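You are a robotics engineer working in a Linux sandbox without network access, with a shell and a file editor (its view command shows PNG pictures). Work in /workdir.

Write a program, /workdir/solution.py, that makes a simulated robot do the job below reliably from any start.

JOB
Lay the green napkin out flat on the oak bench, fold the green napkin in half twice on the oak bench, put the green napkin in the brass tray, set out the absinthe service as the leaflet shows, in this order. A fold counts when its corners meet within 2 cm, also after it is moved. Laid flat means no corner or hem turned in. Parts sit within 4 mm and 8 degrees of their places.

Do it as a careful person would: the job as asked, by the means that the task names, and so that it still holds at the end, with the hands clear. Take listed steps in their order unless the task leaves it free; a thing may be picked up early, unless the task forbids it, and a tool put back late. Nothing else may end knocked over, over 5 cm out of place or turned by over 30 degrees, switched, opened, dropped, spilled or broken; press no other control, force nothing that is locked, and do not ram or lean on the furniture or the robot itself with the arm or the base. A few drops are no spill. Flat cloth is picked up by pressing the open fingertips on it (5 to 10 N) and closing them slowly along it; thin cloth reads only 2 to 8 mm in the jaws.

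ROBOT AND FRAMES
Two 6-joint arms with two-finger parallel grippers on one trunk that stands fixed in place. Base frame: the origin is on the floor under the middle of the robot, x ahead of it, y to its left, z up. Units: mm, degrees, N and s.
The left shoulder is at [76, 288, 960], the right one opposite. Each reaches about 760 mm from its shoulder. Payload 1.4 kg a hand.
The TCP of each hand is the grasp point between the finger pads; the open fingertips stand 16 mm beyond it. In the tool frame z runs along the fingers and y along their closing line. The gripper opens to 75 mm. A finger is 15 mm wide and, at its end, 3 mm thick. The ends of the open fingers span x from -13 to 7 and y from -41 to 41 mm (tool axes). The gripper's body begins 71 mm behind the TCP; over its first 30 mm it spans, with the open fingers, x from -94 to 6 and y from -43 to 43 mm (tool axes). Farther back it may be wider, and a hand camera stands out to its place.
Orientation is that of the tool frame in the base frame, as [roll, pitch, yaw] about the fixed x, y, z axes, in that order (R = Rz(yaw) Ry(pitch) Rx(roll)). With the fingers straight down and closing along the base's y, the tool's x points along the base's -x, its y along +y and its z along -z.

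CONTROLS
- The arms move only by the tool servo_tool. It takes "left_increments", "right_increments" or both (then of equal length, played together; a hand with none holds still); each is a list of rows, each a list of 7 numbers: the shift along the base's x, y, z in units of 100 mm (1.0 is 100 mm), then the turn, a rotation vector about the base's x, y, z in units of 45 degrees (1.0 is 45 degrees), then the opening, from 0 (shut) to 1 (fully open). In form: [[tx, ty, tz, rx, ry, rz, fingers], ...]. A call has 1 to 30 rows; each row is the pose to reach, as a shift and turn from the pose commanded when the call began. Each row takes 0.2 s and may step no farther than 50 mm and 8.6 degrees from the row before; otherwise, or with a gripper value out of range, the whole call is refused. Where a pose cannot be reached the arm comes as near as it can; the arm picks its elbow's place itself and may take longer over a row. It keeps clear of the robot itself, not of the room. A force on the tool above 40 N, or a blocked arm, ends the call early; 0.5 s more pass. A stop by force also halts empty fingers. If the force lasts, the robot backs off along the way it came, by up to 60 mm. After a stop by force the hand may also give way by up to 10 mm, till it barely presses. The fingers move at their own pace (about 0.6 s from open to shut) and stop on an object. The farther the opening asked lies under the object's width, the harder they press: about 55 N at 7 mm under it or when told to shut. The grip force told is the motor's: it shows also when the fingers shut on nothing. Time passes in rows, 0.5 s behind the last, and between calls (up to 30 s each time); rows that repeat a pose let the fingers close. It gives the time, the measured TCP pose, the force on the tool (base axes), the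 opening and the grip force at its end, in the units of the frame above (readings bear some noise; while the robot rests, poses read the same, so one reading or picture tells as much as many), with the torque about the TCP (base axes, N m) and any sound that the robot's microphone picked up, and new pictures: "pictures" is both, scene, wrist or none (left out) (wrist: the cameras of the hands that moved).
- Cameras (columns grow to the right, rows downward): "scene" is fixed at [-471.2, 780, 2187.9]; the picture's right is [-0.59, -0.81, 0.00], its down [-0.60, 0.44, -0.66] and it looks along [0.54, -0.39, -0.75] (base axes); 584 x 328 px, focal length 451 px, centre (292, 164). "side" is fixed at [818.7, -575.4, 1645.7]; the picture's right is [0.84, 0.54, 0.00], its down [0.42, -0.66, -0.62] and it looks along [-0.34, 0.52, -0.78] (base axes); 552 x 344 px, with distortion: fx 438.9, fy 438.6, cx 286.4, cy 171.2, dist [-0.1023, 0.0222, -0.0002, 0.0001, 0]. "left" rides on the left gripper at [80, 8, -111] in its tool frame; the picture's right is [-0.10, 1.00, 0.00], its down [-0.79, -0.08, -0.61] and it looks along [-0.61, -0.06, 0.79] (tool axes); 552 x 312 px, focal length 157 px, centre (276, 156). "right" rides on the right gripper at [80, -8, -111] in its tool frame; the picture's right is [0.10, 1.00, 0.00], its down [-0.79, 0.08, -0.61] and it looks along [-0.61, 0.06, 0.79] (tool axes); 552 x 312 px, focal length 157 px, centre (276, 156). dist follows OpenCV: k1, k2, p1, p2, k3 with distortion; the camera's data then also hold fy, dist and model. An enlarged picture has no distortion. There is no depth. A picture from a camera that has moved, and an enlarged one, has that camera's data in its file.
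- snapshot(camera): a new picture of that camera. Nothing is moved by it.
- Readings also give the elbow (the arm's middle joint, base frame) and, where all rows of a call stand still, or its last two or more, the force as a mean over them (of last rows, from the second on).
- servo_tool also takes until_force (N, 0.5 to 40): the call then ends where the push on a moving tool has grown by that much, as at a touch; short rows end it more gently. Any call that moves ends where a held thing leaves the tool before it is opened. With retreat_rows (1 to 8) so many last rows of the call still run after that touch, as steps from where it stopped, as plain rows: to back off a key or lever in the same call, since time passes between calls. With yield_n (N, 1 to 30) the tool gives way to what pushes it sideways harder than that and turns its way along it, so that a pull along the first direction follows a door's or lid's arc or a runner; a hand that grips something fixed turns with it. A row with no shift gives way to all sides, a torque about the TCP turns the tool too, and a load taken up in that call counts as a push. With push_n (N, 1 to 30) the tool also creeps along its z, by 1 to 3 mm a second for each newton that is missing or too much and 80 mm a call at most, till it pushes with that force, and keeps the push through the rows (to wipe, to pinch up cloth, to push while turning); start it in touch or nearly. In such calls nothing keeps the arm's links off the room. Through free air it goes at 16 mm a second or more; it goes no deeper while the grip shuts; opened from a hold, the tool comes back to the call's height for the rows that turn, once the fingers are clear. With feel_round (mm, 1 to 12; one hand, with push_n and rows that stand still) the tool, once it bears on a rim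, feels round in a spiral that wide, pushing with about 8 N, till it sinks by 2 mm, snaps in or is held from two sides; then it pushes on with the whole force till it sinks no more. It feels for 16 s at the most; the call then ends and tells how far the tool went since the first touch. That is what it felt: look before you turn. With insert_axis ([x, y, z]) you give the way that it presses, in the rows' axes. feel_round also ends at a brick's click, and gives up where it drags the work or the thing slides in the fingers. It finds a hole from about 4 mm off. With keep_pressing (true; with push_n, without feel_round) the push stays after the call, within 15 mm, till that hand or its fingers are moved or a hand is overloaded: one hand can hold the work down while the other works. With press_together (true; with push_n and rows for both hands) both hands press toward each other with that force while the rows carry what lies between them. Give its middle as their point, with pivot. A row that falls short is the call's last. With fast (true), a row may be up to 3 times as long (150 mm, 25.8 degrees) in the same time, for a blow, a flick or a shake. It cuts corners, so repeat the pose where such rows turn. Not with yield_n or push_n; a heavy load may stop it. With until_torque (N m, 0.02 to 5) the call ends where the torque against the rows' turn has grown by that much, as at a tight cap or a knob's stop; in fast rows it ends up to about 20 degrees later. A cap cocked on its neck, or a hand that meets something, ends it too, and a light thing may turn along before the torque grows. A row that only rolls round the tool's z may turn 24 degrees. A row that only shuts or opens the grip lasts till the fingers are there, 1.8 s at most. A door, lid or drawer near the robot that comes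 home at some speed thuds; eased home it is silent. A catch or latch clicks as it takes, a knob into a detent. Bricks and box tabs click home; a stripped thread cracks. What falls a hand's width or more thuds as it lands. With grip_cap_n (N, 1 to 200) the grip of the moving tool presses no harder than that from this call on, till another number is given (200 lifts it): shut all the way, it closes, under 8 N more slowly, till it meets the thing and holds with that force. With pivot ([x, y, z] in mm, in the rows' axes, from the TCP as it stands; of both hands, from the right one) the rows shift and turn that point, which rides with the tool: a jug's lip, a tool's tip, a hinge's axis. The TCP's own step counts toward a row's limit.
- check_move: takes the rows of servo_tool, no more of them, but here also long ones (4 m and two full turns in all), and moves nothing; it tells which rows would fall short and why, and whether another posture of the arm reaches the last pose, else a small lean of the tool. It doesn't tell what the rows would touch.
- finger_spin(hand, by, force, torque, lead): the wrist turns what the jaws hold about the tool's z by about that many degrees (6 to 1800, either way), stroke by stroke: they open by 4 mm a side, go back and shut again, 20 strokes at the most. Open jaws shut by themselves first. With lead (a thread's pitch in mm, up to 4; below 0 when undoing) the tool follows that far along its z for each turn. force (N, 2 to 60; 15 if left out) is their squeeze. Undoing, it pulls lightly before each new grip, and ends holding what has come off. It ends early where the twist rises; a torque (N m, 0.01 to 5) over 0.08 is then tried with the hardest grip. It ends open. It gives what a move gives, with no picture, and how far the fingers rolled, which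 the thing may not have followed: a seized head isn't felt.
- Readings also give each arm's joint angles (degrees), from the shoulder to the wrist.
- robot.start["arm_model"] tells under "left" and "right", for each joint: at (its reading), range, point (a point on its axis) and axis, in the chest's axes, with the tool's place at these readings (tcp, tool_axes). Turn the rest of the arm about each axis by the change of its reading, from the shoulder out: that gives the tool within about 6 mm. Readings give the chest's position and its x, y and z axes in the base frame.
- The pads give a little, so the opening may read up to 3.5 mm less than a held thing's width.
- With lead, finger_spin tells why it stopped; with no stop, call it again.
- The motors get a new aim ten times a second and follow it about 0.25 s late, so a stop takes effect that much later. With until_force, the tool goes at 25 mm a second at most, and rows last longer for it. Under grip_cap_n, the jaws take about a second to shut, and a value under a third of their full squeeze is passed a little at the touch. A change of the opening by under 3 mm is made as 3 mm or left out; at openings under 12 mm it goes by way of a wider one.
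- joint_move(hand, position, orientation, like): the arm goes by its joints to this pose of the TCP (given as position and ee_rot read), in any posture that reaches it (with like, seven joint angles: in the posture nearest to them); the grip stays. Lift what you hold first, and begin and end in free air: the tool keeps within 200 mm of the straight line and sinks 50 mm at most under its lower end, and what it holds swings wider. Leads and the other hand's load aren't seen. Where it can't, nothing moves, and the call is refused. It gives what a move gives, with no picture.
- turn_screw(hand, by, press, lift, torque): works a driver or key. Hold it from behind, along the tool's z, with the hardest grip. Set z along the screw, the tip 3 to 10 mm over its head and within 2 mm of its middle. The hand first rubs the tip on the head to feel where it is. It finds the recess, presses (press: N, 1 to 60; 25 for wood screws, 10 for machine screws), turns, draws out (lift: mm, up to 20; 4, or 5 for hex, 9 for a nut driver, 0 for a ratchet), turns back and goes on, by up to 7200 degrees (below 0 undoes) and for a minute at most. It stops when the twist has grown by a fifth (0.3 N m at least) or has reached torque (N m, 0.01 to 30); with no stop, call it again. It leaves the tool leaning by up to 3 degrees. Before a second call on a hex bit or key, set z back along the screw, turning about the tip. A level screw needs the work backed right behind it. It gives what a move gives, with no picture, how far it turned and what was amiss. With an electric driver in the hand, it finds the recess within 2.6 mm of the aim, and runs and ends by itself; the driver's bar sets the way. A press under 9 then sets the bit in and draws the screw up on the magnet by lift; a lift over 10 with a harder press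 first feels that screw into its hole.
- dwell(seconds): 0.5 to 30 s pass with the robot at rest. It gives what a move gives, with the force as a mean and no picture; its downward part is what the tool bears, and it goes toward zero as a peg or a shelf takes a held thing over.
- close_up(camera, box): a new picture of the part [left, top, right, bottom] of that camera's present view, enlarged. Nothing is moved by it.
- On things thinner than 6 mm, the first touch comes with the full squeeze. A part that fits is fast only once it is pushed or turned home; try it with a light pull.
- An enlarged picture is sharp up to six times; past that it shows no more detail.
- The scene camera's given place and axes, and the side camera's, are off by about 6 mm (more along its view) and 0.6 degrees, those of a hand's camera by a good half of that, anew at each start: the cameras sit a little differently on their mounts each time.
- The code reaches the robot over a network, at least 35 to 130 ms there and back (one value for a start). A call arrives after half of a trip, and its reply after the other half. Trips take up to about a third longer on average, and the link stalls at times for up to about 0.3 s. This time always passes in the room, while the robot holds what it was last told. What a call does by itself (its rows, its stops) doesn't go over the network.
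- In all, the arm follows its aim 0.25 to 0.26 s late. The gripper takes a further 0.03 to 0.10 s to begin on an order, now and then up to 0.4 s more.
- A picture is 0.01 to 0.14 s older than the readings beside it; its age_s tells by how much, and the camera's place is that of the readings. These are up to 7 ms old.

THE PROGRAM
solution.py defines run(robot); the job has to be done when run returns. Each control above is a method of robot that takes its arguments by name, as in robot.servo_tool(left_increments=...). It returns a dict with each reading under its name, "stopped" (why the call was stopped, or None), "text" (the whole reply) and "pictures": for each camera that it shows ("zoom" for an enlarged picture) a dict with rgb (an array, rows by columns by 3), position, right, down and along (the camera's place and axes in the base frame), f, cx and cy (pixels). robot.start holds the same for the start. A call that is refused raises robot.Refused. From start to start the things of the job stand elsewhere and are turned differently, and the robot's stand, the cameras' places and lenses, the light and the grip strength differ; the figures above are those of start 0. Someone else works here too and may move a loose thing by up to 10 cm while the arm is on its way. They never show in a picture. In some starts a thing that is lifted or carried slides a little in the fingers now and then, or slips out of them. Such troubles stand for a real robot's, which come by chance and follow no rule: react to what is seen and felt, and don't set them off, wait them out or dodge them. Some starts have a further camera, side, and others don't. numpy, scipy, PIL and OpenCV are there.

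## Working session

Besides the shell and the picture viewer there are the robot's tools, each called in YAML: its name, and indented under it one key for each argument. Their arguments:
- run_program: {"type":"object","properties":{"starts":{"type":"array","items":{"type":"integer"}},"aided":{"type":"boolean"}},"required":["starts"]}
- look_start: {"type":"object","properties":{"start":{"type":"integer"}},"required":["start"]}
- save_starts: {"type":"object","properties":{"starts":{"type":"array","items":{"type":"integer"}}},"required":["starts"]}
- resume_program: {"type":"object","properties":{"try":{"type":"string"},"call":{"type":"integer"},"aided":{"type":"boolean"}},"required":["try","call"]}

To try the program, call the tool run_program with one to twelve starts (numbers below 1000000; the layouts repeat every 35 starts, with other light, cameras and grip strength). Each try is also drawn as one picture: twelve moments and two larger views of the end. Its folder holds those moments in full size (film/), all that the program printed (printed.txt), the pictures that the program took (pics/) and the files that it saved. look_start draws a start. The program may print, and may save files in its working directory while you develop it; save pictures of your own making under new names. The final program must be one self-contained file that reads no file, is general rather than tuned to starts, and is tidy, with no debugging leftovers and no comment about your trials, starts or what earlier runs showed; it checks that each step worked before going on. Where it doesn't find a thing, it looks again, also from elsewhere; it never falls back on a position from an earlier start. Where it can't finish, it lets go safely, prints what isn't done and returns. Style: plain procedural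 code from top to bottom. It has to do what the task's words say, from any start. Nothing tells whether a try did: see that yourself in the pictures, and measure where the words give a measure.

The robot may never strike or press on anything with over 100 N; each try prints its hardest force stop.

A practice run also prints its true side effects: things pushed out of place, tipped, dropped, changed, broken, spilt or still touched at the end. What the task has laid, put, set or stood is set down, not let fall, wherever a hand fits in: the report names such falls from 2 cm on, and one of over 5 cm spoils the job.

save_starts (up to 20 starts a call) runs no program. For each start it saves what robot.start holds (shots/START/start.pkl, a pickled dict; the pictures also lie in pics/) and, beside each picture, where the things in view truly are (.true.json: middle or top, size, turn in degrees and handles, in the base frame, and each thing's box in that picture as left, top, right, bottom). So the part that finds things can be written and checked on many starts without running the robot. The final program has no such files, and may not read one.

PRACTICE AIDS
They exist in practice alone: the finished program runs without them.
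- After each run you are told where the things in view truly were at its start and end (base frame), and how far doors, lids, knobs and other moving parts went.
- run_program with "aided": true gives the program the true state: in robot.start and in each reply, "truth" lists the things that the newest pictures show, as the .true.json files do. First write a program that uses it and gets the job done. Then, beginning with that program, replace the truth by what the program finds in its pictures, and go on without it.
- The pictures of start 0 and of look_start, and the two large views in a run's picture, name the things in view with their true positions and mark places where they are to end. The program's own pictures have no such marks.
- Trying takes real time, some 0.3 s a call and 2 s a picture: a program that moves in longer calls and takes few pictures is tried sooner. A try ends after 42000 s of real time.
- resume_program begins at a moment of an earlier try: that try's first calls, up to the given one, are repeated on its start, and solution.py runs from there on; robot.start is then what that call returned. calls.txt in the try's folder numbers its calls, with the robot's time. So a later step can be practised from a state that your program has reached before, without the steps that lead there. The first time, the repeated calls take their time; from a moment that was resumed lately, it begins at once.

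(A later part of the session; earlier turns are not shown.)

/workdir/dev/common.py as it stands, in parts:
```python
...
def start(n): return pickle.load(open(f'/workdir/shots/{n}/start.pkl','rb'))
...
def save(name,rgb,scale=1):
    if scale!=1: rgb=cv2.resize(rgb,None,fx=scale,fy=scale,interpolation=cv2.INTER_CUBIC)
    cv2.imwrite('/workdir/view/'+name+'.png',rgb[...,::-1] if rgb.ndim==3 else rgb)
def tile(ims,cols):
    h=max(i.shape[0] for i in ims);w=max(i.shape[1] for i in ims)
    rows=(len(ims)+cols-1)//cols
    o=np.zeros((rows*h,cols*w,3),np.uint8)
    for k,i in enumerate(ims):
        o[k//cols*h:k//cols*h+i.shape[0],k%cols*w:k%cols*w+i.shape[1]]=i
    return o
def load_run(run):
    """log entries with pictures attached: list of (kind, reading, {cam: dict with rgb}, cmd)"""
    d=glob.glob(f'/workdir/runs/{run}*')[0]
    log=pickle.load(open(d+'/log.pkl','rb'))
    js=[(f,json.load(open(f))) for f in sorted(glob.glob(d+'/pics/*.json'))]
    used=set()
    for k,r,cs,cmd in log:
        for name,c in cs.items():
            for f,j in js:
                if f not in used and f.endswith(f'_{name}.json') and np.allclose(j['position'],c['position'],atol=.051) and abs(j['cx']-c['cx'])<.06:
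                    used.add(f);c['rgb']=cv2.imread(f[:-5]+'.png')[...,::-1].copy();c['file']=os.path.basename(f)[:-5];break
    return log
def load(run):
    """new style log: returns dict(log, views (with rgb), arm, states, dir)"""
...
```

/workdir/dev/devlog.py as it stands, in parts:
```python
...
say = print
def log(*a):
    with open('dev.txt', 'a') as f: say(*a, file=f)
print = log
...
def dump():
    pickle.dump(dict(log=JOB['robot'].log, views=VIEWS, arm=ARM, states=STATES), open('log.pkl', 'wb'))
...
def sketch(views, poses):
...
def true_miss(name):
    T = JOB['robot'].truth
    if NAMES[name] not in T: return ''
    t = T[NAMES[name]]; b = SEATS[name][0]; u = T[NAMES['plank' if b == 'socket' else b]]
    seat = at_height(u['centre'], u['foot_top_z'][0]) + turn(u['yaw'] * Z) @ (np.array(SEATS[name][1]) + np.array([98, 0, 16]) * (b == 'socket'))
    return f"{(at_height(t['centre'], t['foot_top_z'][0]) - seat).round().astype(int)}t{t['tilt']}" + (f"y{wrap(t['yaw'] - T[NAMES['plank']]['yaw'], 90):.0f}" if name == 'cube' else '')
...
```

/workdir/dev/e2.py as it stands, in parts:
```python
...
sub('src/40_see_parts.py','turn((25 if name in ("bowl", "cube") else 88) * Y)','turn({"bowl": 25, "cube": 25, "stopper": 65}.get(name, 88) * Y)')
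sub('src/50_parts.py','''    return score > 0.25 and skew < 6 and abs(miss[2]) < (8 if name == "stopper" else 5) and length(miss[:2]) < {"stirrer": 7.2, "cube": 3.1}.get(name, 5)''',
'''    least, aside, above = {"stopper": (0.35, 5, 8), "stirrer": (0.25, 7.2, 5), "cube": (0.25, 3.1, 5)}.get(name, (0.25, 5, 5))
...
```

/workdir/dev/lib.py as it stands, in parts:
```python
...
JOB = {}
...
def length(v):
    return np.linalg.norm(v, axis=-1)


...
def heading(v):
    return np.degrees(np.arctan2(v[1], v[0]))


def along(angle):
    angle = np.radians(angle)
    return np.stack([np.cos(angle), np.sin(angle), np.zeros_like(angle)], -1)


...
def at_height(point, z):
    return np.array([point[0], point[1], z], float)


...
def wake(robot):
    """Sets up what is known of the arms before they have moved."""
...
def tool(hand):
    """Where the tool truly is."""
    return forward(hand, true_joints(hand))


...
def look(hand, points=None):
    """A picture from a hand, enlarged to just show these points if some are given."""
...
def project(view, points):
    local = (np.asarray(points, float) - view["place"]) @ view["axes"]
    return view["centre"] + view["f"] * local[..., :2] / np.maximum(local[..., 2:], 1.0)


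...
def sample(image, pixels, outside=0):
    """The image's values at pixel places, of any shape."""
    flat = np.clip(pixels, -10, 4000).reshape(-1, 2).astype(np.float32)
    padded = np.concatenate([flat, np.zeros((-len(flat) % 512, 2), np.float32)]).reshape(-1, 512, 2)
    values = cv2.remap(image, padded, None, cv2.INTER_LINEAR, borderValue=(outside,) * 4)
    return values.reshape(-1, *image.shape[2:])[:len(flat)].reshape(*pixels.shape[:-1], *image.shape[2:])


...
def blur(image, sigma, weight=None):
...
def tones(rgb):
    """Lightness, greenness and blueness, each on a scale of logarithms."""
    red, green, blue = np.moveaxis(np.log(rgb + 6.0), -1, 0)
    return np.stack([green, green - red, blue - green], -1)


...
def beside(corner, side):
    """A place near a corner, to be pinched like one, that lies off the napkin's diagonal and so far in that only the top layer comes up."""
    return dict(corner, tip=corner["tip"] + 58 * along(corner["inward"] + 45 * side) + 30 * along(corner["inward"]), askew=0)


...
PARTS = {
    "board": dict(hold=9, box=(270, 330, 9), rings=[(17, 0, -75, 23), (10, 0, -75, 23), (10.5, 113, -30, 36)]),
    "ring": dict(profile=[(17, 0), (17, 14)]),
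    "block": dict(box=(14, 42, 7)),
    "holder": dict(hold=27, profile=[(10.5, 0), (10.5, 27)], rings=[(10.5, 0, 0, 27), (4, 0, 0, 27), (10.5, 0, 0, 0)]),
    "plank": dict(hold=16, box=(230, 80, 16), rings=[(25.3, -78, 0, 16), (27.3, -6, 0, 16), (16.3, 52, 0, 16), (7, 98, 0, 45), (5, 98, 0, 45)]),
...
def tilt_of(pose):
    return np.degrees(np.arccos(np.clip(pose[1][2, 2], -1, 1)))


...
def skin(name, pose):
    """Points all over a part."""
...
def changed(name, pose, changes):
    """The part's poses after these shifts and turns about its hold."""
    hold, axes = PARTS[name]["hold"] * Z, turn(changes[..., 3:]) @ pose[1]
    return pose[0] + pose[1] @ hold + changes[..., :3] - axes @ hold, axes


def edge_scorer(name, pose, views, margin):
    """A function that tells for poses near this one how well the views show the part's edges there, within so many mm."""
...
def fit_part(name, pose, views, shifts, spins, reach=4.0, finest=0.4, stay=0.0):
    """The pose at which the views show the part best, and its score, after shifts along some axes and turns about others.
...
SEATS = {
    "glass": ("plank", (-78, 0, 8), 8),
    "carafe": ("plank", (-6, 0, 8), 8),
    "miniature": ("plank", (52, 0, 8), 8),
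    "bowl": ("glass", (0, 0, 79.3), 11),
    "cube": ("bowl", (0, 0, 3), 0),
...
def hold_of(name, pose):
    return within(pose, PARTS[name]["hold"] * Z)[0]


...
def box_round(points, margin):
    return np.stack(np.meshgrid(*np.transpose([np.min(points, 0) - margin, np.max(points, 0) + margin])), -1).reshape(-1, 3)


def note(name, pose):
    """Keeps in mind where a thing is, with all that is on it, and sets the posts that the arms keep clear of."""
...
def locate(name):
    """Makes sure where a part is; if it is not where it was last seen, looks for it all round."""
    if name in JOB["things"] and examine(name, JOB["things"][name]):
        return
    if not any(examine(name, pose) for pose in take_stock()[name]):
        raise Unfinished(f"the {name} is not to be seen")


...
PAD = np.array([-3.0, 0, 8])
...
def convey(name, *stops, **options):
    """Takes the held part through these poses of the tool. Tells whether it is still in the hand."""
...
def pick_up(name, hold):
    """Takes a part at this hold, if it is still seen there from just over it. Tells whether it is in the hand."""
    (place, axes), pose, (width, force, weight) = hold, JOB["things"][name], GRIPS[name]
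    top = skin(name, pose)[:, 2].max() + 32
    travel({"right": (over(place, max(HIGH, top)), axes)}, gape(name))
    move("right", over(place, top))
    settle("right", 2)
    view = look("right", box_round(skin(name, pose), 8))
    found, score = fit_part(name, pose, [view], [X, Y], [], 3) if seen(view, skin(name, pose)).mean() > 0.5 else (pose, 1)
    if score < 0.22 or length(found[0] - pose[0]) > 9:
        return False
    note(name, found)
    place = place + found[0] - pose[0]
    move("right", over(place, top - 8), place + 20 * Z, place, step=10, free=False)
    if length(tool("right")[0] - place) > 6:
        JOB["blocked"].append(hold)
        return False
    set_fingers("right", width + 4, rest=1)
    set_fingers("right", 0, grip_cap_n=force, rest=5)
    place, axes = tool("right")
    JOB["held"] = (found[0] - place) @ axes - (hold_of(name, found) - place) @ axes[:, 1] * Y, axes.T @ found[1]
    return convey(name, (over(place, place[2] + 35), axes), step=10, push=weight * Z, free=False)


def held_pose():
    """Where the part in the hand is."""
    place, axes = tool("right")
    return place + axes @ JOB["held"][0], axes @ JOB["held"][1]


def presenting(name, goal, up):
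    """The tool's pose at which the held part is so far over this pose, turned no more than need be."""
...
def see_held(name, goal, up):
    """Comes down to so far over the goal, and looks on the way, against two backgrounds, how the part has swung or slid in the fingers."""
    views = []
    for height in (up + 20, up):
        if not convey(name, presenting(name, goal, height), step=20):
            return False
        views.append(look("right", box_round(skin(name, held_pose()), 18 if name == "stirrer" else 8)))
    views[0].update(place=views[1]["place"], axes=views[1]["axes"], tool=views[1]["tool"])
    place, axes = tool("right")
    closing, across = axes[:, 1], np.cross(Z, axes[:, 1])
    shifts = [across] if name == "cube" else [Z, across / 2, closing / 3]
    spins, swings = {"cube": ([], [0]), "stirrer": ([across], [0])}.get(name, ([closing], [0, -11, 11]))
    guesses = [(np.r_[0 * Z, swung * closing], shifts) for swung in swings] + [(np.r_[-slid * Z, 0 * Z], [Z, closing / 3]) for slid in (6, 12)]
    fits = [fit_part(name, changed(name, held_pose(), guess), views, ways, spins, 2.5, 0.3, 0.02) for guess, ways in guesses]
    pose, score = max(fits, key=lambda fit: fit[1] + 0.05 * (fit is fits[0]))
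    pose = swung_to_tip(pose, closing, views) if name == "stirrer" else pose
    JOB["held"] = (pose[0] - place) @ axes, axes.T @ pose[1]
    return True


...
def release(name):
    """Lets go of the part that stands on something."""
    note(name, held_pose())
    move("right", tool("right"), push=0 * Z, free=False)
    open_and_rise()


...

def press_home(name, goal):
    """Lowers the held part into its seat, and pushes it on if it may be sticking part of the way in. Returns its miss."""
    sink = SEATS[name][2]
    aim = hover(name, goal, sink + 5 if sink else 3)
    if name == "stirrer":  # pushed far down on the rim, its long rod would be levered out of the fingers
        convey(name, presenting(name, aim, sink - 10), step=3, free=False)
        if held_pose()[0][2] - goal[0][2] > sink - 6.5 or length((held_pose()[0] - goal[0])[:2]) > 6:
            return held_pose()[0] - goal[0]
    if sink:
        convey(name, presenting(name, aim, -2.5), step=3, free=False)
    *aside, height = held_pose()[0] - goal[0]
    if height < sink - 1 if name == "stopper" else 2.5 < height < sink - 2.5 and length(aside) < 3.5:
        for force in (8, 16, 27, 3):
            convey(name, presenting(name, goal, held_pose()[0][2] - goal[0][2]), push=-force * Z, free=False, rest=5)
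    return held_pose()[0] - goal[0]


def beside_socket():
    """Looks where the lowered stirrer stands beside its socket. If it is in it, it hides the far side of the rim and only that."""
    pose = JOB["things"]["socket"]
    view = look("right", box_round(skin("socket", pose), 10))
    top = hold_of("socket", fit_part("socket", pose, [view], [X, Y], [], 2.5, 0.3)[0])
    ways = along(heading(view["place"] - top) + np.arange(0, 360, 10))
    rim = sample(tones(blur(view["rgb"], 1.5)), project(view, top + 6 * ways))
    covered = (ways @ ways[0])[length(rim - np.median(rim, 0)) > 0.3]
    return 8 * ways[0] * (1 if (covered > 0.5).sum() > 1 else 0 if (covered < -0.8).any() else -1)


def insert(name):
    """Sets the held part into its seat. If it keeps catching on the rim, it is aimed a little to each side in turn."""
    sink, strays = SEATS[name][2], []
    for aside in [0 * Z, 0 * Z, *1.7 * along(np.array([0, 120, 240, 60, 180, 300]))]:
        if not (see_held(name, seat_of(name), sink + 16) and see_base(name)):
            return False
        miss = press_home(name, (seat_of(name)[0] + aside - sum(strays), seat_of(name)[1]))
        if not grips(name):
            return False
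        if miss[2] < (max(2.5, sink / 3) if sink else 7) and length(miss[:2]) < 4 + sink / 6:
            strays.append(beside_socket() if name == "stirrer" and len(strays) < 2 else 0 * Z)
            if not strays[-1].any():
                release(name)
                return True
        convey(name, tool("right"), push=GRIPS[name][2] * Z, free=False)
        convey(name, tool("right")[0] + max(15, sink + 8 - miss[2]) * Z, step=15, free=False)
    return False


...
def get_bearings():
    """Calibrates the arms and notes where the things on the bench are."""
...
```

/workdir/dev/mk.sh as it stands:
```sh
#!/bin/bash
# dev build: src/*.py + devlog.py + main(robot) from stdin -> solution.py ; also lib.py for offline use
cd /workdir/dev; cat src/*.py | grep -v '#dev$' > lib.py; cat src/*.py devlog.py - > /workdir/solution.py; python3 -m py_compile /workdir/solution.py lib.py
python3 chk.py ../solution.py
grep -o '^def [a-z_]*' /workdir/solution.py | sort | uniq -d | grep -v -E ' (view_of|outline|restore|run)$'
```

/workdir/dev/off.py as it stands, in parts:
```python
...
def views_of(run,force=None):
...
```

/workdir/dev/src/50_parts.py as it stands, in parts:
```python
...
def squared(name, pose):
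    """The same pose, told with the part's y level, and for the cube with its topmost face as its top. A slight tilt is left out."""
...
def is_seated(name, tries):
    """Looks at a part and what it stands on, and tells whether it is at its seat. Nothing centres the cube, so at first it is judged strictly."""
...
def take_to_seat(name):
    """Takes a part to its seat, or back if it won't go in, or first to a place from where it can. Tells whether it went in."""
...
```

run_program:
  starts: [497,498,503,510,512,513]
  aided: true

```text
start 497: the program ran to its end; ended at 358 s after 188 calls; force stops 0; side effects: none; picture: runs/134_start497/film.png
truly, at the start (base frame, mm): green napkin middle [499.0, 104.0, 758.0], its own corners [[436.0, 115.0, 736.0], [488.0, -4.0, 736.0], [492.0, 109.0, 806.0], [510.0, 226.0, 736.0]], 18% lying open; oak bench top [587.0, 220.0, 735.0], turned -90.0 degrees; linen tray top [413.0, 407.0, 739.0], turned -90.0 degrees; walnut serving plank middle [491.0, -194.0, 766.0], turned -89.0 degrees; reservoir glass middle [399.0, -161.0, 789.0], turned -88.0 degrees; small carafe middle [260.0, -375.0, 800.0], turned -138.0 degrees; absinthe miniature middle [407.0, -379.0, 784.0], turned 66.0 degrees; dripper bowl middle [265.0, -133.0, 756.0], turned 73.0 degrees; absinthe sugar cube middle [326.0, -384.0, 752.0], turned 31.0 degrees; carafe stopper middle [272.0, -226.0, 759.0], turned -42.0 degrees; stirrer middle [361.0, -370.0, 803.0], turned -88.0 degrees; absinthe board middle [387.0, -257.0, 753.0], turned -88.0 degrees; brass tray middle [413.0, 407.0, 746.0], turned -90.0 degrees
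truly, at the end (base frame, mm): green napkin middle [499.0, 104.0, 758.0], its own corners [[436.0, 115.0, 736.0], [488.0, -4.0, 736.0], [492.0, 109.0, 806.0], [510.0, 226.0, 736.0]], 18% lying open; oak bench top [587.0, 220.0, 735.0], turned -90.0 degrees; linen tray top [413.0, 407.0, 739.0], turned -90.0 degrees; walnut serving plank middle [491.0, -194.0, 766.0], turned -89.0 degrees; reservoir glass middle [399.0, -161.0, 789.0], turned -88.0 degrees; small carafe middle [260.0, -375.0, 800.0], turned -138.0 degrees; absinthe miniature middle [407.0, -379.0, 784.0], turned 66.0 degrees; dripper bowl middle [265.0, -133.0, 756.0], turned 73.0 degrees; absinthe sugar cube middle [326.0, -384.0, 752.0], turned 31.0 degrees; carafe stopper middle [272.0, -226.0, 759.0], turned -42.0 degrees; stirrer middle [343.0, -325.0, 753.0], turned 86.0 degrees; absinthe board middle [387.0, -257.0, 753.0], turned -88.0 degrees; brass tray middle [413.0, 407.0, 746.0], turned -90.0 degrees; small wooden bin middle [762.0, -323.0, 772.0], turned -90.0 degrees
991000000000000029999961111111113999 0 1 [-8 -7  0]t0 8
012344321000012599931444444444443321 180 1 [8 9 0]t0 8
019999999999999990000000000000000000 25 1 [ -3 -10   0]t0 8
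[8 8 0]t0
002445544211245899403444444444444332 [12 14  0]t0
001233343333334442023445554443332210 [21 21  0]t0
True False [-150  -33  -20]t93

start 498: the program ran to its end; ended at 296 s after 164 calls; force stops 0; side effects: none; picture: runs/134_start498/film.png
truly, at the start (base frame, mm): green napkin middle [499.0, 104.0, 758.0], its own corners [[436.0, 115.0, 736.0], [488.0, -4.0, 736.0], [492.0, 109.0, 806.0], [510.0, 226.0, 736.0]], 18% lying open; oak bench top [587.0, 220.0, 735.0], turned -90.0 degrees; linen tray top [410.0, 372.0, 739.0], turned -85.0 degrees; walnut serving plank middle [501.0, -266.0, 766.0], turned 89.0 degrees; reservoir glass middle [252.0, -316.0, 789.0], turned -179.0 degrees; small carafe middle [282.0, -129.0, 800.0], turned -140.0 degrees; absinthe miniature middle [401.0, -277.0, 784.0], turned -148.0 degrees; dripper bowl middle [381.0, -140.0, 756.0], turned 124.0 degrees; absinthe sugar cube middle [408.0, -367.0, 752.0], turned -91.0 degrees; carafe stopper middle [292.0, -250.0, 759.0], turned 30.0 degrees; stirrer middle [369.0, -373.0, 803.0], turned -89.0 degrees; absinthe board middle [397.0, -259.0, 753.0], turned -89.0 degrees; brass tray middle [410.0, 372.0, 746.0], turned -85.0 degrees
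truly, at the end (base frame, mm): green napkin middle [499.0, 104.0, 758.0], its own corners [[436.0, 115.0, 736.0], [488.0, -4.0, 736.0], [492.0, 109.0, 806.0], [510.0, 226.0, 736.0]], 18% lying open; oak bench top [587.0, 220.0, 735.0], turned -90.0 degrees; linen tray top [410.0, 372.0, 739.0], turned -85.0 degrees; walnut serving plank middle [502.0, -266.0, 766.0], turned 89.0 degrees; reservoir glass middle [252.0, -316.0, 789.0], turned -179.0 degrees; small carafe middle [282.0, -129.0, 800.0], turned -140.0 degrees; absinthe miniature middle [401.0, -277.0, 784.0], turned -148.0 degrees; dripper bowl middle [381.0, -140.0, 756.0], turned 124.0 degrees; absinthe sugar cube middle [408.0, -367.0, 752.0], turned -91.0 degrees; carafe stopper middle [292.0, -250.0, 759.0], turned 30.0 degrees; stirrer middle [504.0, -168.0, 822.0], turned -80.0 degrees; absinthe board middle [397.0, -259.0, 753.0], turned -89.0 degrees; small wooden bin middle [671.0, -339.0, 772.0], turned -92.0 degrees; brass tray middle [410.0, 372.0, 746.0], turned -85.0 degrees
820000000000000005655542000000014556 0 0 [-7  7  0]t1 8
001111100000001111100111111111111000 180 0 [ 7 -9  0]t1 -8
045567776566655443000000011111110000 25 0 [-10   4   0]t1 8
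[ 8 -9  0]t0
001111100000001111101111111111100000 [-1 -1  0]t1
111100000111000386444111111111111100 True True [0 0 0]t1

start 503: the program ran to its end; ended at 260 s after 144 calls; force stops 0; side effects: none; picture: runs/134_start503/film.png
truly, at the start (base frame, mm): green napkin middle [449.0, 4.0, 758.0], its own corners [[386.0, 15.0, 736.0], [438.0, -104.0, 736.0], [442.0, 9.0, 806.0], [460.0, 126.0, 736.0]], 18% lying open; oak bench top [537.0, 120.0, 735.0], turned -90.0 degrees; linen tray top [336.0, 347.0, 739.0], turned -114.0 degrees; walnut serving plank middle [478.0, -359.0, 766.0], turned -91.0 degrees; reservoir glass middle [359.0, -404.0, 789.0], turned 163.0 degrees; small carafe middle [225.0, -403.0, 800.0], turned 10.0 degrees; absinthe miniature middle [309.0, -297.0, 784.0], turned -178.0 degrees; dripper bowl middle [241.0, -277.0, 756.0], turned -135.0 degrees; absinthe sugar cube middle [218.0, -488.0, 752.0], turned -35.0 degrees; carafe stopper middle [274.0, -476.0, 759.0], turned 147.0 degrees; stirrer middle [332.0, -471.0, 803.0], turned -91.0 degrees; absinthe board middle [363.0, -358.0, 753.0], turned -91.0 degrees; brass tray middle [336.0, 347.0, 746.0], turned -114.0 degrees
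truly, at the end (base frame, mm): green napkin middle [449.0, 4.0, 758.0], its own corners [[386.0, 15.0, 736.0], [438.0, -104.0, 736.0], [442.0, 9.0, 806.0], [460.0, 126.0, 736.0]], 18% lying open; oak bench top [537.0, 120.0, 735.0], turned -90.0 degrees; linen tray top [336.0, 347.0, 739.0], turned -114.0 degrees; walnut serving plank middle [478.0, -360.0, 766.0], turned -91.0 degrees; reservoir glass middle [359.0, -404.0, 789.0], turned 163.0 degrees; small carafe middle [225.0, -403.0, 800.0], turned 10.0 degrees; absinthe miniature middle [309.0, -297.0, 784.0], turned -178.0 degrees; dripper bowl middle [241.0, -277.0, 756.0], turned -135.0 degrees; absinthe sugar cube middle [218.0, -488.0, 752.0], turned -35.0 degrees; carafe stopper middle [274.0, -476.0, 759.0], turned 147.0 degrees; stirrer middle [478.0, -460.0, 821.0], turned -96.0 degrees; absinthe board middle [363.0, -358.0, 753.0], turned -91.0 degrees; brass tray middle [336.0, 347.0, 746.0], turned -114.0 degrees; small wooden bin middle [715.0, -366.0, 772.0], turned -123.0 degrees; teal t-shirt middle [533.0, 644.0, 783.0], its own corners (two of the hem, then the upper outer ends) [[541.0, 550.0, 743.0], [513.0, 654.0, 741.0], [662.0, 564.0, 751.0], [473.0, 575.0, 740.0]], the middle of its top edge [565.0, 755.0, 743.0], 12% lying open
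766400000000001555665100000000000047 0 0 [-6  9  0]t1 8
000000000111111000000000000000000000 180 0 [  5 -10   0]t1 -8
037765555555556772000011111222222211 25 0 [-8  6  0]t1 8
[ 6 -9  0]t1
000000011222222100000000000000000000 [ 1 -1  0]t2
110000000001111365545100000111111111 True True [ 2 -2  0]t3

start 510: the program ran to its end; ended at 225 s after 121 calls; force stops 0; side effects: none; picture: runs/134_start510/film.png
truly, at the start (base frame, mm): green napkin middle [449.0, 104.0, 758.0], its own corners [[386.0, 115.0, 736.0], [438.0, -4.0, 736.0], [442.0, 109.0, 806.0], [460.0, 226.0, 736.0]], 18% lying open; oak bench top [537.0, 220.0, 735.0], turned -90.0 degrees; linen tray top [335.0, 440.0, 739.0], turned -118.0 degrees; walnut serving plank middle [456.0, -265.0, 766.0], turned -96.0 degrees; reservoir glass middle [356.0, -137.0, 789.0], turned -89.0 degrees; small carafe middle [332.0, -241.0, 800.0], turned 175.0 degrees; absinthe miniature middle [202.0, -370.0, 784.0], turned -16.0 degrees; dripper bowl middle [206.0, -179.0, 756.0], turned -78.0 degrees; absinthe sugar cube middle [205.0, -297.0, 752.0], turned 29.0 degrees; carafe stopper middle [335.0, -360.0, 759.0], turned -101.0 degrees; stirrer middle [301.0, -362.0, 803.0], turned -96.0 degrees; absinthe board middle [341.0, -253.0, 753.0], turned -96.0 degrees; brass tray middle [335.0, 440.0, 746.0], turned -118.0 degrees
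truly, at the end (base frame, mm): green napkin middle [449.0, 104.0, 758.0], its own corners [[386.0, 115.0, 736.0], [438.0, -4.0, 736.0], [442.0, 109.0, 806.0], [460.0, 226.0, 736.0]], 18% lying open; oak bench top [537.0, 220.0, 735.0], turned -90.0 degrees; linen tray top [335.0, 440.0, 739.0], turned -118.0 degrees; walnut serving plank middle [456.0, -265.0, 766.0], turned -96.0 degrees; reservoir glass middle [356.0, -137.0, 789.0], turned -89.0 degrees; small carafe middle [332.0, -241.0, 800.0], turned 175.0 degrees; absinthe miniature middle [202.0, -370.0, 784.0], turned -16.0 degrees; dripper bowl middle [206.0, -179.0, 756.0], turned -78.0 degrees; absinthe sugar cube middle [205.0, -297.0, 752.0], turned 29.0 degrees; carafe stopper middle [335.0, -360.0, 759.0], turned -101.0 degrees; stirrer middle [521.0, -370.0, 755.0], turned -106.0 degrees; absinthe board middle [342.0, -253.0, 753.0], turned -96.0 degrees; brass tray middle [335.0, 440.0, 746.0], turned -118.0 degrees; small wooden bin middle [704.0, -331.0, 772.0], turned -104.0 degrees
730000000000000004666772011111115877 0 0 [-11  -2   0]t0 8
000000000011223221000000000000000000 180 0 [10  1  0]t0 -8
019997766666677781000000000000000000 25 0 [-9 -7  0]t0 8
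[10  1  0]t0
000000000011233332000000000000000000 True False [ 75  -8 -30]t105

start 512: the program ran to its end; ended at 279 s after 158 calls; force stops 0; side effects: none; picture: runs/134_start512/film.png
truly, at the start (base frame, mm): green napkin middle [499.0, 104.0, 758.0], its own corners [[436.0, 115.0, 736.0], [488.0, -4.0, 736.0], [492.0, 109.0, 806.0], [510.0, 226.0, 736.0]], 18% lying open; oak bench top [587.0, 220.0, 735.0], turned -90.0 degrees; linen tray top [410.0, 434.0, 739.0], turned -68.0 degrees; walnut serving plank middle [517.0, -259.0, 766.0], turned -93.0 degrees; reservoir glass middle [307.0, -365.0, 789.0], turned 1.0 degrees; small carafe middle [427.0, -145.0, 800.0], turned 100.0 degrees; absinthe miniature middle [384.0, -222.0, 784.0], turned -86.0 degrees; dripper bowl middle [328.0, -120.0, 756.0], turned 21.0 degrees; absinthe sugar cube middle [370.0, -311.0, 752.0], turned -176.0 degrees; carafe stopper middle [238.0, -289.0, 759.0], turned -174.0 degrees; stirrer middle [367.0, -365.0, 803.0], turned -93.0 degrees; absinthe board middle [402.0, -253.0, 753.0], turned -93.0 degrees; brass tray middle [410.0, 434.0, 746.0], turned -68.0 degrees
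truly, at the end (base frame, mm): green napkin middle [499.0, 104.0, 758.0], its own corners [[436.0, 115.0, 736.0], [488.0, -4.0, 736.0], [492.0, 109.0, 806.0], [510.0, 226.0, 736.0]], 18% lying open; oak bench top [587.0, 220.0, 735.0], turned -90.0 degrees; linen tray top [410.0, 434.0, 739.0], turned -68.0 degrees; walnut serving plank middle [517.0, -259.0, 766.0], turned -93.0 degrees; reservoir glass middle [307.0, -365.0, 789.0], turned 1.0 degrees; small carafe middle [427.0, -145.0, 800.0], turned 100.0 degrees; absinthe miniature middle [384.0, -222.0, 784.0], turned -86.0 degrees; dripper bowl middle [329.0, -120.0, 756.0], turned 21.0 degrees; absinthe sugar cube middle [370.0, -311.0, 752.0], turned -176.0 degrees; carafe stopper middle [238.0, -289.0, 759.0], turned -174.0 degrees; stirrer middle [510.0, -356.0, 821.0], turned -98.0 degrees; absinthe board middle [402.0, -253.0, 753.0], turned -93.0 degrees; brass tray middle [410.0, 434.0, 746.0], turned -68.0 degrees; small wooden bin middle [745.0, -328.0, 772.0], turned -89.0 degrees
663000000000000045567730000000001677 0 -1 [-6 11  0]t1 8
000000001112222100000000000000000000 180 -1 [  4 -10   0]t0 -8
047766555555556773000001112222222211 25 -1 [-8  7  0]t0 8
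[-5 10  0]t1
765100000000000256677500000000000378 [-3  1 27]t1
[1 0 0]t0
100011000000111147666510011111111111 True True [-2  1  0]t2

start 513: the program ran to its end; ended at 304 s after 173 calls; force stops 0; side effects: none; picture: runs/134_start513/film.png
truly, at the start (base frame, mm): green napkin middle [502.0, 103.0, 759.0], its own corners [[435.0, 114.0, 736.0], [488.0, -4.0, 736.0], [495.0, 109.0, 804.0], [500.0, 216.0, 736.0]], 18% lying open; oak bench top [587.0, 220.0, 735.0], turned -90.0 degrees; linen tray top [417.0, 312.0, 739.0], turned -123.0 degrees; walnut serving plank middle [513.0, -252.0, 766.0], turned -88.0 degrees; reservoir glass middle [389.0, -139.0, 789.0], turned -90.0 degrees; small carafe middle [413.0, -245.0, 800.0], turned -88.0 degrees; absinthe miniature middle [236.0, -131.0, 784.0], turned -69.0 degrees; dripper bowl middle [283.0, -201.0, 756.0], turned 81.0 degrees; absinthe sugar cube middle [268.0, -279.0, 752.0], turned 169.0 degrees; carafe stopper middle [242.0, -354.0, 759.0], turned 149.0 degrees; stirrer middle [372.0, -370.0, 804.0], turned -88.0 degrees; absinthe board middle [398.0, -255.0, 753.0], turned -88.0 degrees; brass tray middle [417.0, 312.0, 746.0], turned -123.0 degrees
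truly, at the end (base frame, mm): green napkin middle [502.0, 103.0, 759.0], its own corners [[435.0, 114.0, 736.0], [488.0, -4.0, 736.0], [495.0, 109.0, 804.0], [500.0, 216.0, 736.0]], 18% lying open; oak bench top [587.0, 220.0, 735.0], turned -90.0 degrees; linen tray top [417.0, 312.0, 739.0], turned -123.0 degrees; walnut serving plank middle [515.0, -252.0, 766.0], turned -88.0 degrees; reservoir glass middle [389.0, -139.0, 789.0], turned -90.0 degrees; small carafe middle [413.0, -245.0, 800.0], turned -88.0 degrees; absinthe miniature middle [237.0, -131.0, 784.0], turned -69.0 degrees; dripper bowl middle [283.0, -201.0, 756.0], turned 81.0 degrees; absinthe sugar cube middle [268.0, -279.0, 752.0], turned 169.0 degrees; carafe stopper middle [242.0, -354.0, 759.0], turned 149.0 degrees; stirrer middle [469.0, -415.0, 740.0], turned 108.0 degrees; absinthe board middle [398.0, -255.0, 753.0], turned -88.0 degrees; brass tray middle [417.0, 312.0, 746.0], turned -123.0 degrees; small wooden bin middle [791.0, -311.0, 772.0], turned -78.0 degrees
883000000000000046678711111111100499 0 0 [-7  7  0]t1 7
000123443322223433210111111111111100 180 0 [ 9 -8  0]t1 0
000699998888999300000001111111110000 25 1 [-10   1   0]t1 7
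[-7  6  0]t1
987200000000000466787111111111111059 [-1 -1  0]t1
123320000000000376552112222222222110 [11 -8 26]t5
[-3  1 -1]t8
True False [-49 -65 -33]t88
```

```bash
cd /workdir/dev; cat > t_rim.py <<'E'
from off import *
from common import save, tile
import re
S=[]
for d in sorted(glob.glob('/workdir/runs/134_*')):
    L=pickle.load(open(d+'/log.pkl','rb'))
    lab=re.findall(r'\d{36} ',open(d+'/printed.txt').read()); k=0
    for i,v in enumerate(L['views']):
        if 'socket' in v.get('poses',{}) and (v['poses']['socket'][1]==STILL).all():
            v['rgb']=cv2.imread(f'{d}/v{i:04d}.png')[...,::-1].copy(); v.pop('clear',0); v.pop('fields',0); v['tag']=f'{d[-3:]}.{k}'; k+=1; S.append(v)
for v,l in zip(S,'FBFBB'+'FBFBS'+'FBFBS'+'FBFB'+'FBFFS'+'FBFFS'): v['label']=l
pickle.dump(S,open('rim.pkl','wb')); print(len(S)); ims=[]
for v in S:
    top=hold_of('socket',v['poses']['socket']); u=project(v,top).round().astype(int); im=(255*(v['rgb']/255.)**.75).astype(np.uint8)
    for q in project(v,top+6*along(np.arange(0,360,20))): cv2.circle(im,tuple(q.round().astype(int)),0,(0,0,255),-1)
    im=np.pad(im,((100,100),(0,0),(0,0)))[u[1]+10:u[1]+170,u[0]-60:u[0]+60].copy(); cv2.putText(im,v['tag']+v['label'],(2,12),0,.45,(255,255,0),1); ims.append(im)
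ims+=[ims[0]*0]*(30-len(ims)); save('z',tile(ims,10))
E
python3 t_rim.py; grep -E "held|TRUE.*down|stage" ../runs/134_start513/dev.txt | tail -9 | sed 's/  */ /g'
```

```text
29
 held [ 1.1 0.2 -0.8] 0.45 [-1.7 -5.6 0.6] t1/2
 stage [-0.3 -0.8 14.9]
 TRUE stirrer down [-1 -1 0]t1
 held [-0. -0.2 -0.2] 0.5 [-2. -6.1 0.3] t0/1
 stage [ 9.5 -7.3 27.3]
 TRUE stirrer down [11 -8 26]t5
 held [-0.5 -1. 0. ] 0.45 [ 2.8 -9. -0.6] t1/8
 stage [-2.2 -0.3 15.7]
 TRUE stirrer down [-3 1 -1]t8
```

View /workdir/view/z.png

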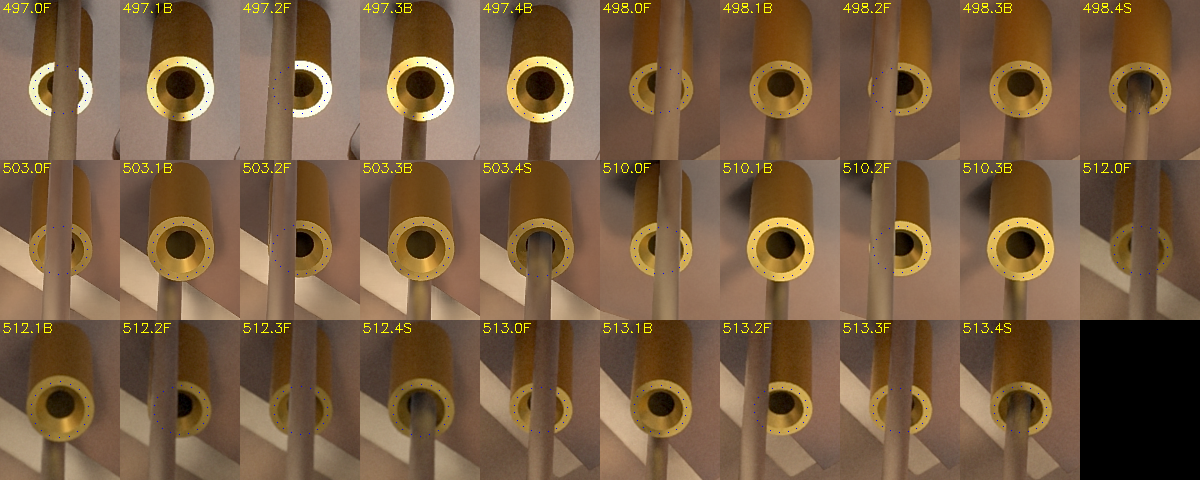

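```bash
cd /workdir/dev; cat > t_rim2.py <<'E'
from off import *
from common import save, tile
S=pickle.load(open('rim.pkl','rb')); D={}
for v in S:
    top=hold_of('socket',v['poses']['socket']); b=heading(v['place']-top); T=tones(blur(v['rgb'],2.0))[...,2].astype(np.float32)
    at=lambda p: sample(T,project(v,p))
    rim=np.median(at(top+6*along(np.arange(0,360,10))))
    wall=at(top-12*Z+7*along(b+np.linspace(-40,40,9))); fun=at(top-Z-4*along(b+np.linspace(-20,20,5)))
    D.setdefault(v['label'],[]).append([rim,wall.max(),wall.max()-rim,np.median(fun),np.median(fun)-rim,fun.min()-rim])
for k,x in D.items(): print(k,np.min(x,0).round(2),np.max(x,0).round(2))
ims=[]
for d,k in (('134_start513',-1),('133_start497',4)):
    d='/workdir/runs/'+d; L=pickle.load(open(d+'/log.pkl','rb')); V=L['views']
    i=[i for i,v in enumerate(V[:-1]) if 'stirrer' in v.get('poses',{}) and V[i+1]['n']==v['n']+1][k]
    a,b=V[i-1],V[i]
    for j,v in ((i-1,a),(i,b)): v['rgb']=cv2.imread(f'{d}/v{j:04d}.png')[...,::-1].copy(); v.pop('clear',0); v.pop('fields',0); ims.append(v['rgb'][:,190:360])
    a.update(place=b['place'],axes=b['axes'],tool=b['tool']); p=b['poses']['stirrer']; cl=b['tool'][1][:,1]
    ang=np.arange(-4,14,.5)
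    for vs in ([a],[b]): print((100*edge_scorer('tip',p,vs,.3)(*changed('stirrer',p,np.outer(ang,np.r_[0*Z,cl])))).astype(int).tolist())
save('z',(255*(np.hstack(ims)/255.)**.75).astype(np.uint8))
E
python3 t_rim2.py
```

```text
F [-0.87 -0.42 -0.22 -1.16 -1.04 -1.15] [-0.12 -0.19  0.65 -0.28  0.57  0.54]
B [-0.92 -1.13 -0.55 -1.28 -0.71 -0.79] [-0.53 -0.85  0.06 -0.95 -0.08 -0.1 ]
S [-0.91 -1.2  -0.29 -0.6   0.28  0.25] [-0.86 -0.92 -0.07 -0.52  0.39  0.37]
[12, 8, 8, 9, 8, 10, 13, 14, 15, 14, 13, 14, 13, 11, 10, 9, 8, 10, 10, 6, 1, 10, 21, 10, 1, -9, -1, 0, -4, 0, 2, 3, 5, 11, 11, 12]
[14, 16, 17, 15, 15, 14, 14, 12, 12, 10, 7, 3, 0, -2, 0, 0, 2, 5, -1, 0, 8, 4, -4, 2, 0, -13, -7, -5, 6, 0, -3, 0, 9, 5, 8, 9]
[17, 16, 16, 17, 21, 22, 21, 20, 23, 21, 19, 21, 21, 21, 20, 20, 23, 24, 26, 21, 16, 16, 12, 21, 32, 32, 33, 29, 22, 23, 14, -3, 3, 4, 1, 1]
[18, 17, 17, 17, 17, 18, 19, 20, 20, 21, 21, 24, 23, 19, 17, 17, 12, 15, 14, 11, 15, 11, 8, 16, 20, 24, 12, 1, 6, 10, 6, 5, 8, 12, 6, 6]
```

View /workdir/view/z.png

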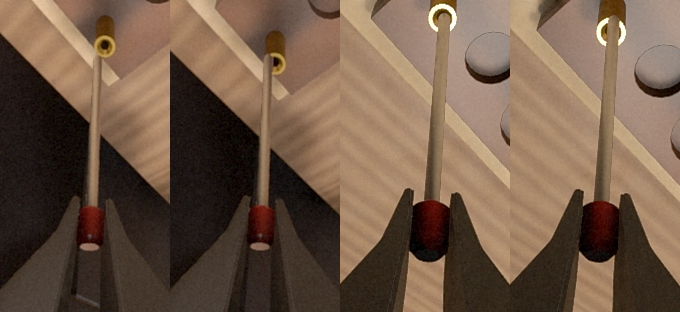

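```bash
cd /workdir/dev; python3 - <<'E'
def sub(f,a,b):
    t=open('src/'+f).read(); assert t.count(a)==1,(t.count(a),a); open('src/'+f,'w').write(t.replace(a,b))
f='50_parts.py'; t=open('src/'+f).read()
sub(f,t[t.index('def beside_socket'):t.index('def insert')],'''def beside_socket():
    """Looks how far the lowered stirrer stands beside its socket. If it is in it, its grey rod hides the brass of the funnel and not that of the wall."""
    pose = JOB["things"]["socket"]
    view = look("right", box_round(skin("socket", pose), 10))
    top = hold_of("socket", fit_part("socket", pose, [view], [X, Y], [], 2.5, 0.3)[0])
    ways = along(heading(view["place"] - top) + np.linspace(-40, 40, 9))
    blueness = (tones(blur(view["rgb"], 2.0)) - JOB["bench"]["right"])[..., 2]
    wall, funnel = (sample(blueness, project(view, points)) for points in (top - 12 * Z + 7 * ways, top - Z - 4 * ways[2:-2]))
    say(np.round([wall.max(), wall.min(), np.median(funnel)], 2), end=' '); sketch([view], {'socket': (top - 29 * Z, STILL)})  #dev
    return ways[4] * (9 if wall.max() > max(-0.25, wall.min() + 0.3) else -9 if np.median(funnel) < -0.5 else 0)


''')
sub(f,t[t.index('    if name == "stirrer":  # pushed'):t.index('    if sink:\n        convey')],'''    if name == "stirrer" and rod_catches(aim):
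        return held_pose()[0] - goal[0]
''')
sub(f,'def press_home(name, goal):','''def rod_catches(goal):
    """Starts the stirrer into its socket in short steps, since on the rim it would be levered out of the fingers. Tells whether it stands on the rim."""
    for up in SEATS["stirrer"][2] - np.array([8, 15]):
        convey("stirrer", presenting("stirrer", goal, up), step=3, free=False)
        miss, closing = held_pose()[0] - goal[0], tool("right")[1][:, 1]
        log('   stage', miss.round(1))  #dev
        if miss[2] > up + 3.3 or length(miss[:2]) > 7:
            swung = np.degrees(np.cross(Z, miss) @ closing / PARTS["stirrer"]["hold"])
            note_held(changed("stirrer", held_pose(), np.r_[0 * Z, swung * closing]))
            return True
    return False


def press_home(name, goal):''')
sub(f,'''    JOB["held"] = (pose[0] - place) @ axes, axes.T @ pose[1]
    return True''','''    note_held(pose)
    return True''')
sub(f,'''def held_pose():''','''def note_held(pose):
    place, axes = tool("right")
    JOB["held"] = (pose[0] - place) @ axes, axes.T @ pose[1]


def held_pose():''')
sub(f,'''    place, axes = tool("right")
    closing, across = axes[:, 1], np.cross(Z, axes[:, 1])
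''','''    place, axes = tool("right")  #dev
    closing = tool("right")[1][:, 1]
    across = np.cross(Z, closing)
''')
sub(f,"sink, strays = SEATS[name][2], []","sink, astray = SEATS[name][2], 0 * Z")
sub(f,"- sum(strays)","- astray")
sub(f,'''            strays.append(beside_socket() if name == "stirrer" and len(strays) < 2 else 0 * Z)
            if not strays[-1].any():
                release(name)
                return True
''','''            beside = beside_socket() if name == "stirrer" else 0 * Z
            if not beside.any():
                release(name)
                return True
            astray = astray + beside
''')
E
cat src/*.py | grep -v '#dev$' > lib.py
cat > t_rim3.py <<'E'
from off import *
import lib
from multiprocessing import Pool
def feat(v,pose):
    p,s=fit_part('socket',pose,[v],[X,Y],[],5,.3); top=hold_of('socket',p); w=along(heading(v['place']-top)+np.linspace(-40,40,9))
    B=(tones(blur(v['rgb'],1.0))-JOB['bench']['right'])[...,2]; wall,fun=(sample(B,project(v,q)) for q in (top-12*Z+7*w,top-Z-4*w[2:-2]))
    return p,[s,wall.max(),wall.min(),np.median(fun)]
def one(d):
    V=views_of(os.path.basename(d),'right'); Zs=[v for v in V if v['name']=='zoom']
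    i=[i for i in range(1,len(Zs)) if Zs[i]['n']==Zs[i-1]['n']+1][-1]; c=Zs[i]; c['opening']=12
    for v in Zs[i:]: v['other']=np.zeros((1,4))
    p,f=feat(c,(at_height(c['tool'][0]+c['tool'][1]@PAD,760),STILL))
    return d[-4:],f,[feat(v,p)[1] for v in Zs[-2:]]
if __name__=='__main__':
    R=Pool(2).map(one,[d for d in sorted(glob.glob('/workdir/runs/12[89]_*')+glob.glob('/workdir/runs/113_*')) if d[-4:] not in('1066','1079')])
    A=np.array([r[1] for r in R]); B=np.array([f for r in R for f in r[2] if f[0]>.33])
    print('empty',len(A)); print(np.percentile(A,[0,10,50,90,100],axis=0).round(2)); print('seated',len(B)); print(np.percentile(B,[0,10,50,90,100],axis=0).round(2))
    print([(r[0],np.round(f,2).tolist()) for r in R for f in r[2] if f[0]>.33 and (f[1]>max(-.25,f[2]+.3) or f[3]<-.5)])
E
OMP_NUM_THREADS=1 timeout 560 python3 t_rim3.py
```

```text
empty 34
[[ 0.44 -0.89 -1.16 -1.08]
 [ 0.47 -0.84 -1.1  -1.  ]
 [ 0.54 -0.69 -0.91 -0.74]
 [ 0.66 -0.55 -0.69 -0.37]
 [ 0.67 -0.48 -0.63  0.03]]
seated 68
[[ 0.41 -0.83 -1.07 -0.66]
 [ 0.48 -0.77 -1.04 -0.38]
 [ 0.51 -0.7  -0.95 -0.25]
 [ 0.53 -0.62 -0.84 -0.16]
 [ 0.56 -0.51 -0.7  -0.09]]
[('1053', [0.52, -0.67, -0.84, -0.58]), ('1060', [0.53, -0.73, -1.02, -0.61]), ('1062', [0.55, -0.78, -0.92, -0.61]), ('1069', [0.52, -0.76, -0.95, -0.66])]
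```

```bash
cd /workdir/dev; python3 - <<'E'
t=open('t_rim3.py').read()
t=t.replace("np.median(fun)]","fun.max(),sample(B,project(v,top-.5*Z-4.6*w[1:-1])).max(),sample(B,project(v,top-6*w[2:-2])).max()]").replace("f[3]<-.5","min(f[3:])<-.4")
t+='''
    S=pickle.load(open('rim.pkl','rb')); D={}
    for v in S:
        top=hold_of('socket',v['poses']['socket']); w=along(heading(v['place']-top)+np.linspace(-40,40,9)); B=tones(blur(v['rgb'],2.0))[...,2]+.33
        D.setdefault(v['label'],[]).append([sample(B,project(v,q)).max() for q in (top-Z-4*w[2:-2],top-.5*Z-4.6*w[1:-1],top-6*w[2:-2])])
    for k in 'BS': print(k,np.round(D[k],2).T)
'''
open('t_rim3.py','w').write(t)
E
OMP_NUM_THREADS=1 timeout 560 python3 t_rim3.py | tail -14
```

```text
 [ 0.67 -0.48 -0.63  0.07  0.07  0.33]]
seated 68
[[ 0.41 -0.83 -1.07 -0.52 -0.42 -0.27]
 [ 0.48 -0.77 -1.04 -0.34 -0.26 -0.21]
 [ 0.51 -0.7  -0.95 -0.2  -0.17 -0.13]
 [ 0.53 -0.62 -0.84 -0.11 -0.09  0.03]
 [ 0.56 -0.51 -0.7  -0.07  0.07  0.24]]
[('1053', [0.52, -0.67, -0.84, -0.52, -0.35, -0.06]), ('1060', [0.53, -0.73, -1.02, -0.44, -0.21, -0.1]), ('1062', [0.55, -0.78, -0.92, -0.52, -0.42, -0.13]), ('1064', [0.49, -0.66, -1.05, -0.41, -0.18, 0.08]), ('1069', [0.52, -0.76, -0.95, -0.52, -0.04, 0.12])]
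B [[-0.8  -0.77 -0.8  -0.67 -0.67 -0.62 -0.61 -0.71 -0.72 -0.64 -0.61]
 [-0.48 -0.41 -0.52 -0.67 -0.66 -0.62 -0.6  -0.69 -0.69 -0.63 -0.59]
 [-0.08  0.2   0.04 -0.58 -0.55 -0.53 -0.52 -0.54 -0.54 -0.56 -0.52]]
S [[-0.19 -0.14 -0.04 -0.2 ]
 [-0.21 -0.11 -0.03 -0.12]
 [-0.19 -0.05 -0.03 -0.09]]
```

```bash
cd /workdir/dev; python3 - <<'E'
def sub(f,a,b):
    t=open('src/'+f).read(); assert t.count(a)==1,(t.count(a),a); open('src/'+f,'w').write(t.replace(a,b))
f='50_parts.py'
sub(f,"top - Z - 4 * ways[2:-2]","top - Z / 2 - 4.6 * ways[1:-1]")
sub(f,"-9 if np.median(funnel) < -0.5 else 0","-9 if funnel.max() < -0.47 else 0")
sub(f,"np.median(funnel)], 2)","funnel.max()], 2)")
E
cat > m_tmp.py <<'E'
_ph = press_home
def press_home(name, goal):
    k = JOB['k'] = JOB.get('k', 0) + 1; sign = 1 if int(JOB['front'] * 10 + JOB['heap'][0] * 10) % 2 else -1
    d, b = ((6.5, 180), (6.5, 140), (6.5, 220))[k - 1] if k < 4 else (10 * sign, 0)
    miss = _ph(name, (goal[0] + d * along(heading(tool('right')[1][:, 0]) + b), goal[1])); look('right'); say('|', round(miss[2]), f't{tilt_of(held_pose()):.0f}', true_miss(name), end=' ')
    return miss
def main(robot):
    wake(robot); JOB['side'] = 'side' in robot.start['pictures']; JOB['fixed'] = robot.log[0][3]
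    get_bearings(); JOB['keep'] = True
    locate('plank'); locate('stirrer'); note('stirrer', squared('stirrer', JOB['things']['stirrer'])); say(take_to_seat('stirrer'), is_seated('stirrer', 0), true_miss('stirrer'))
E
./mk.sh < m_tmp.py
```

```text
def press_home
```

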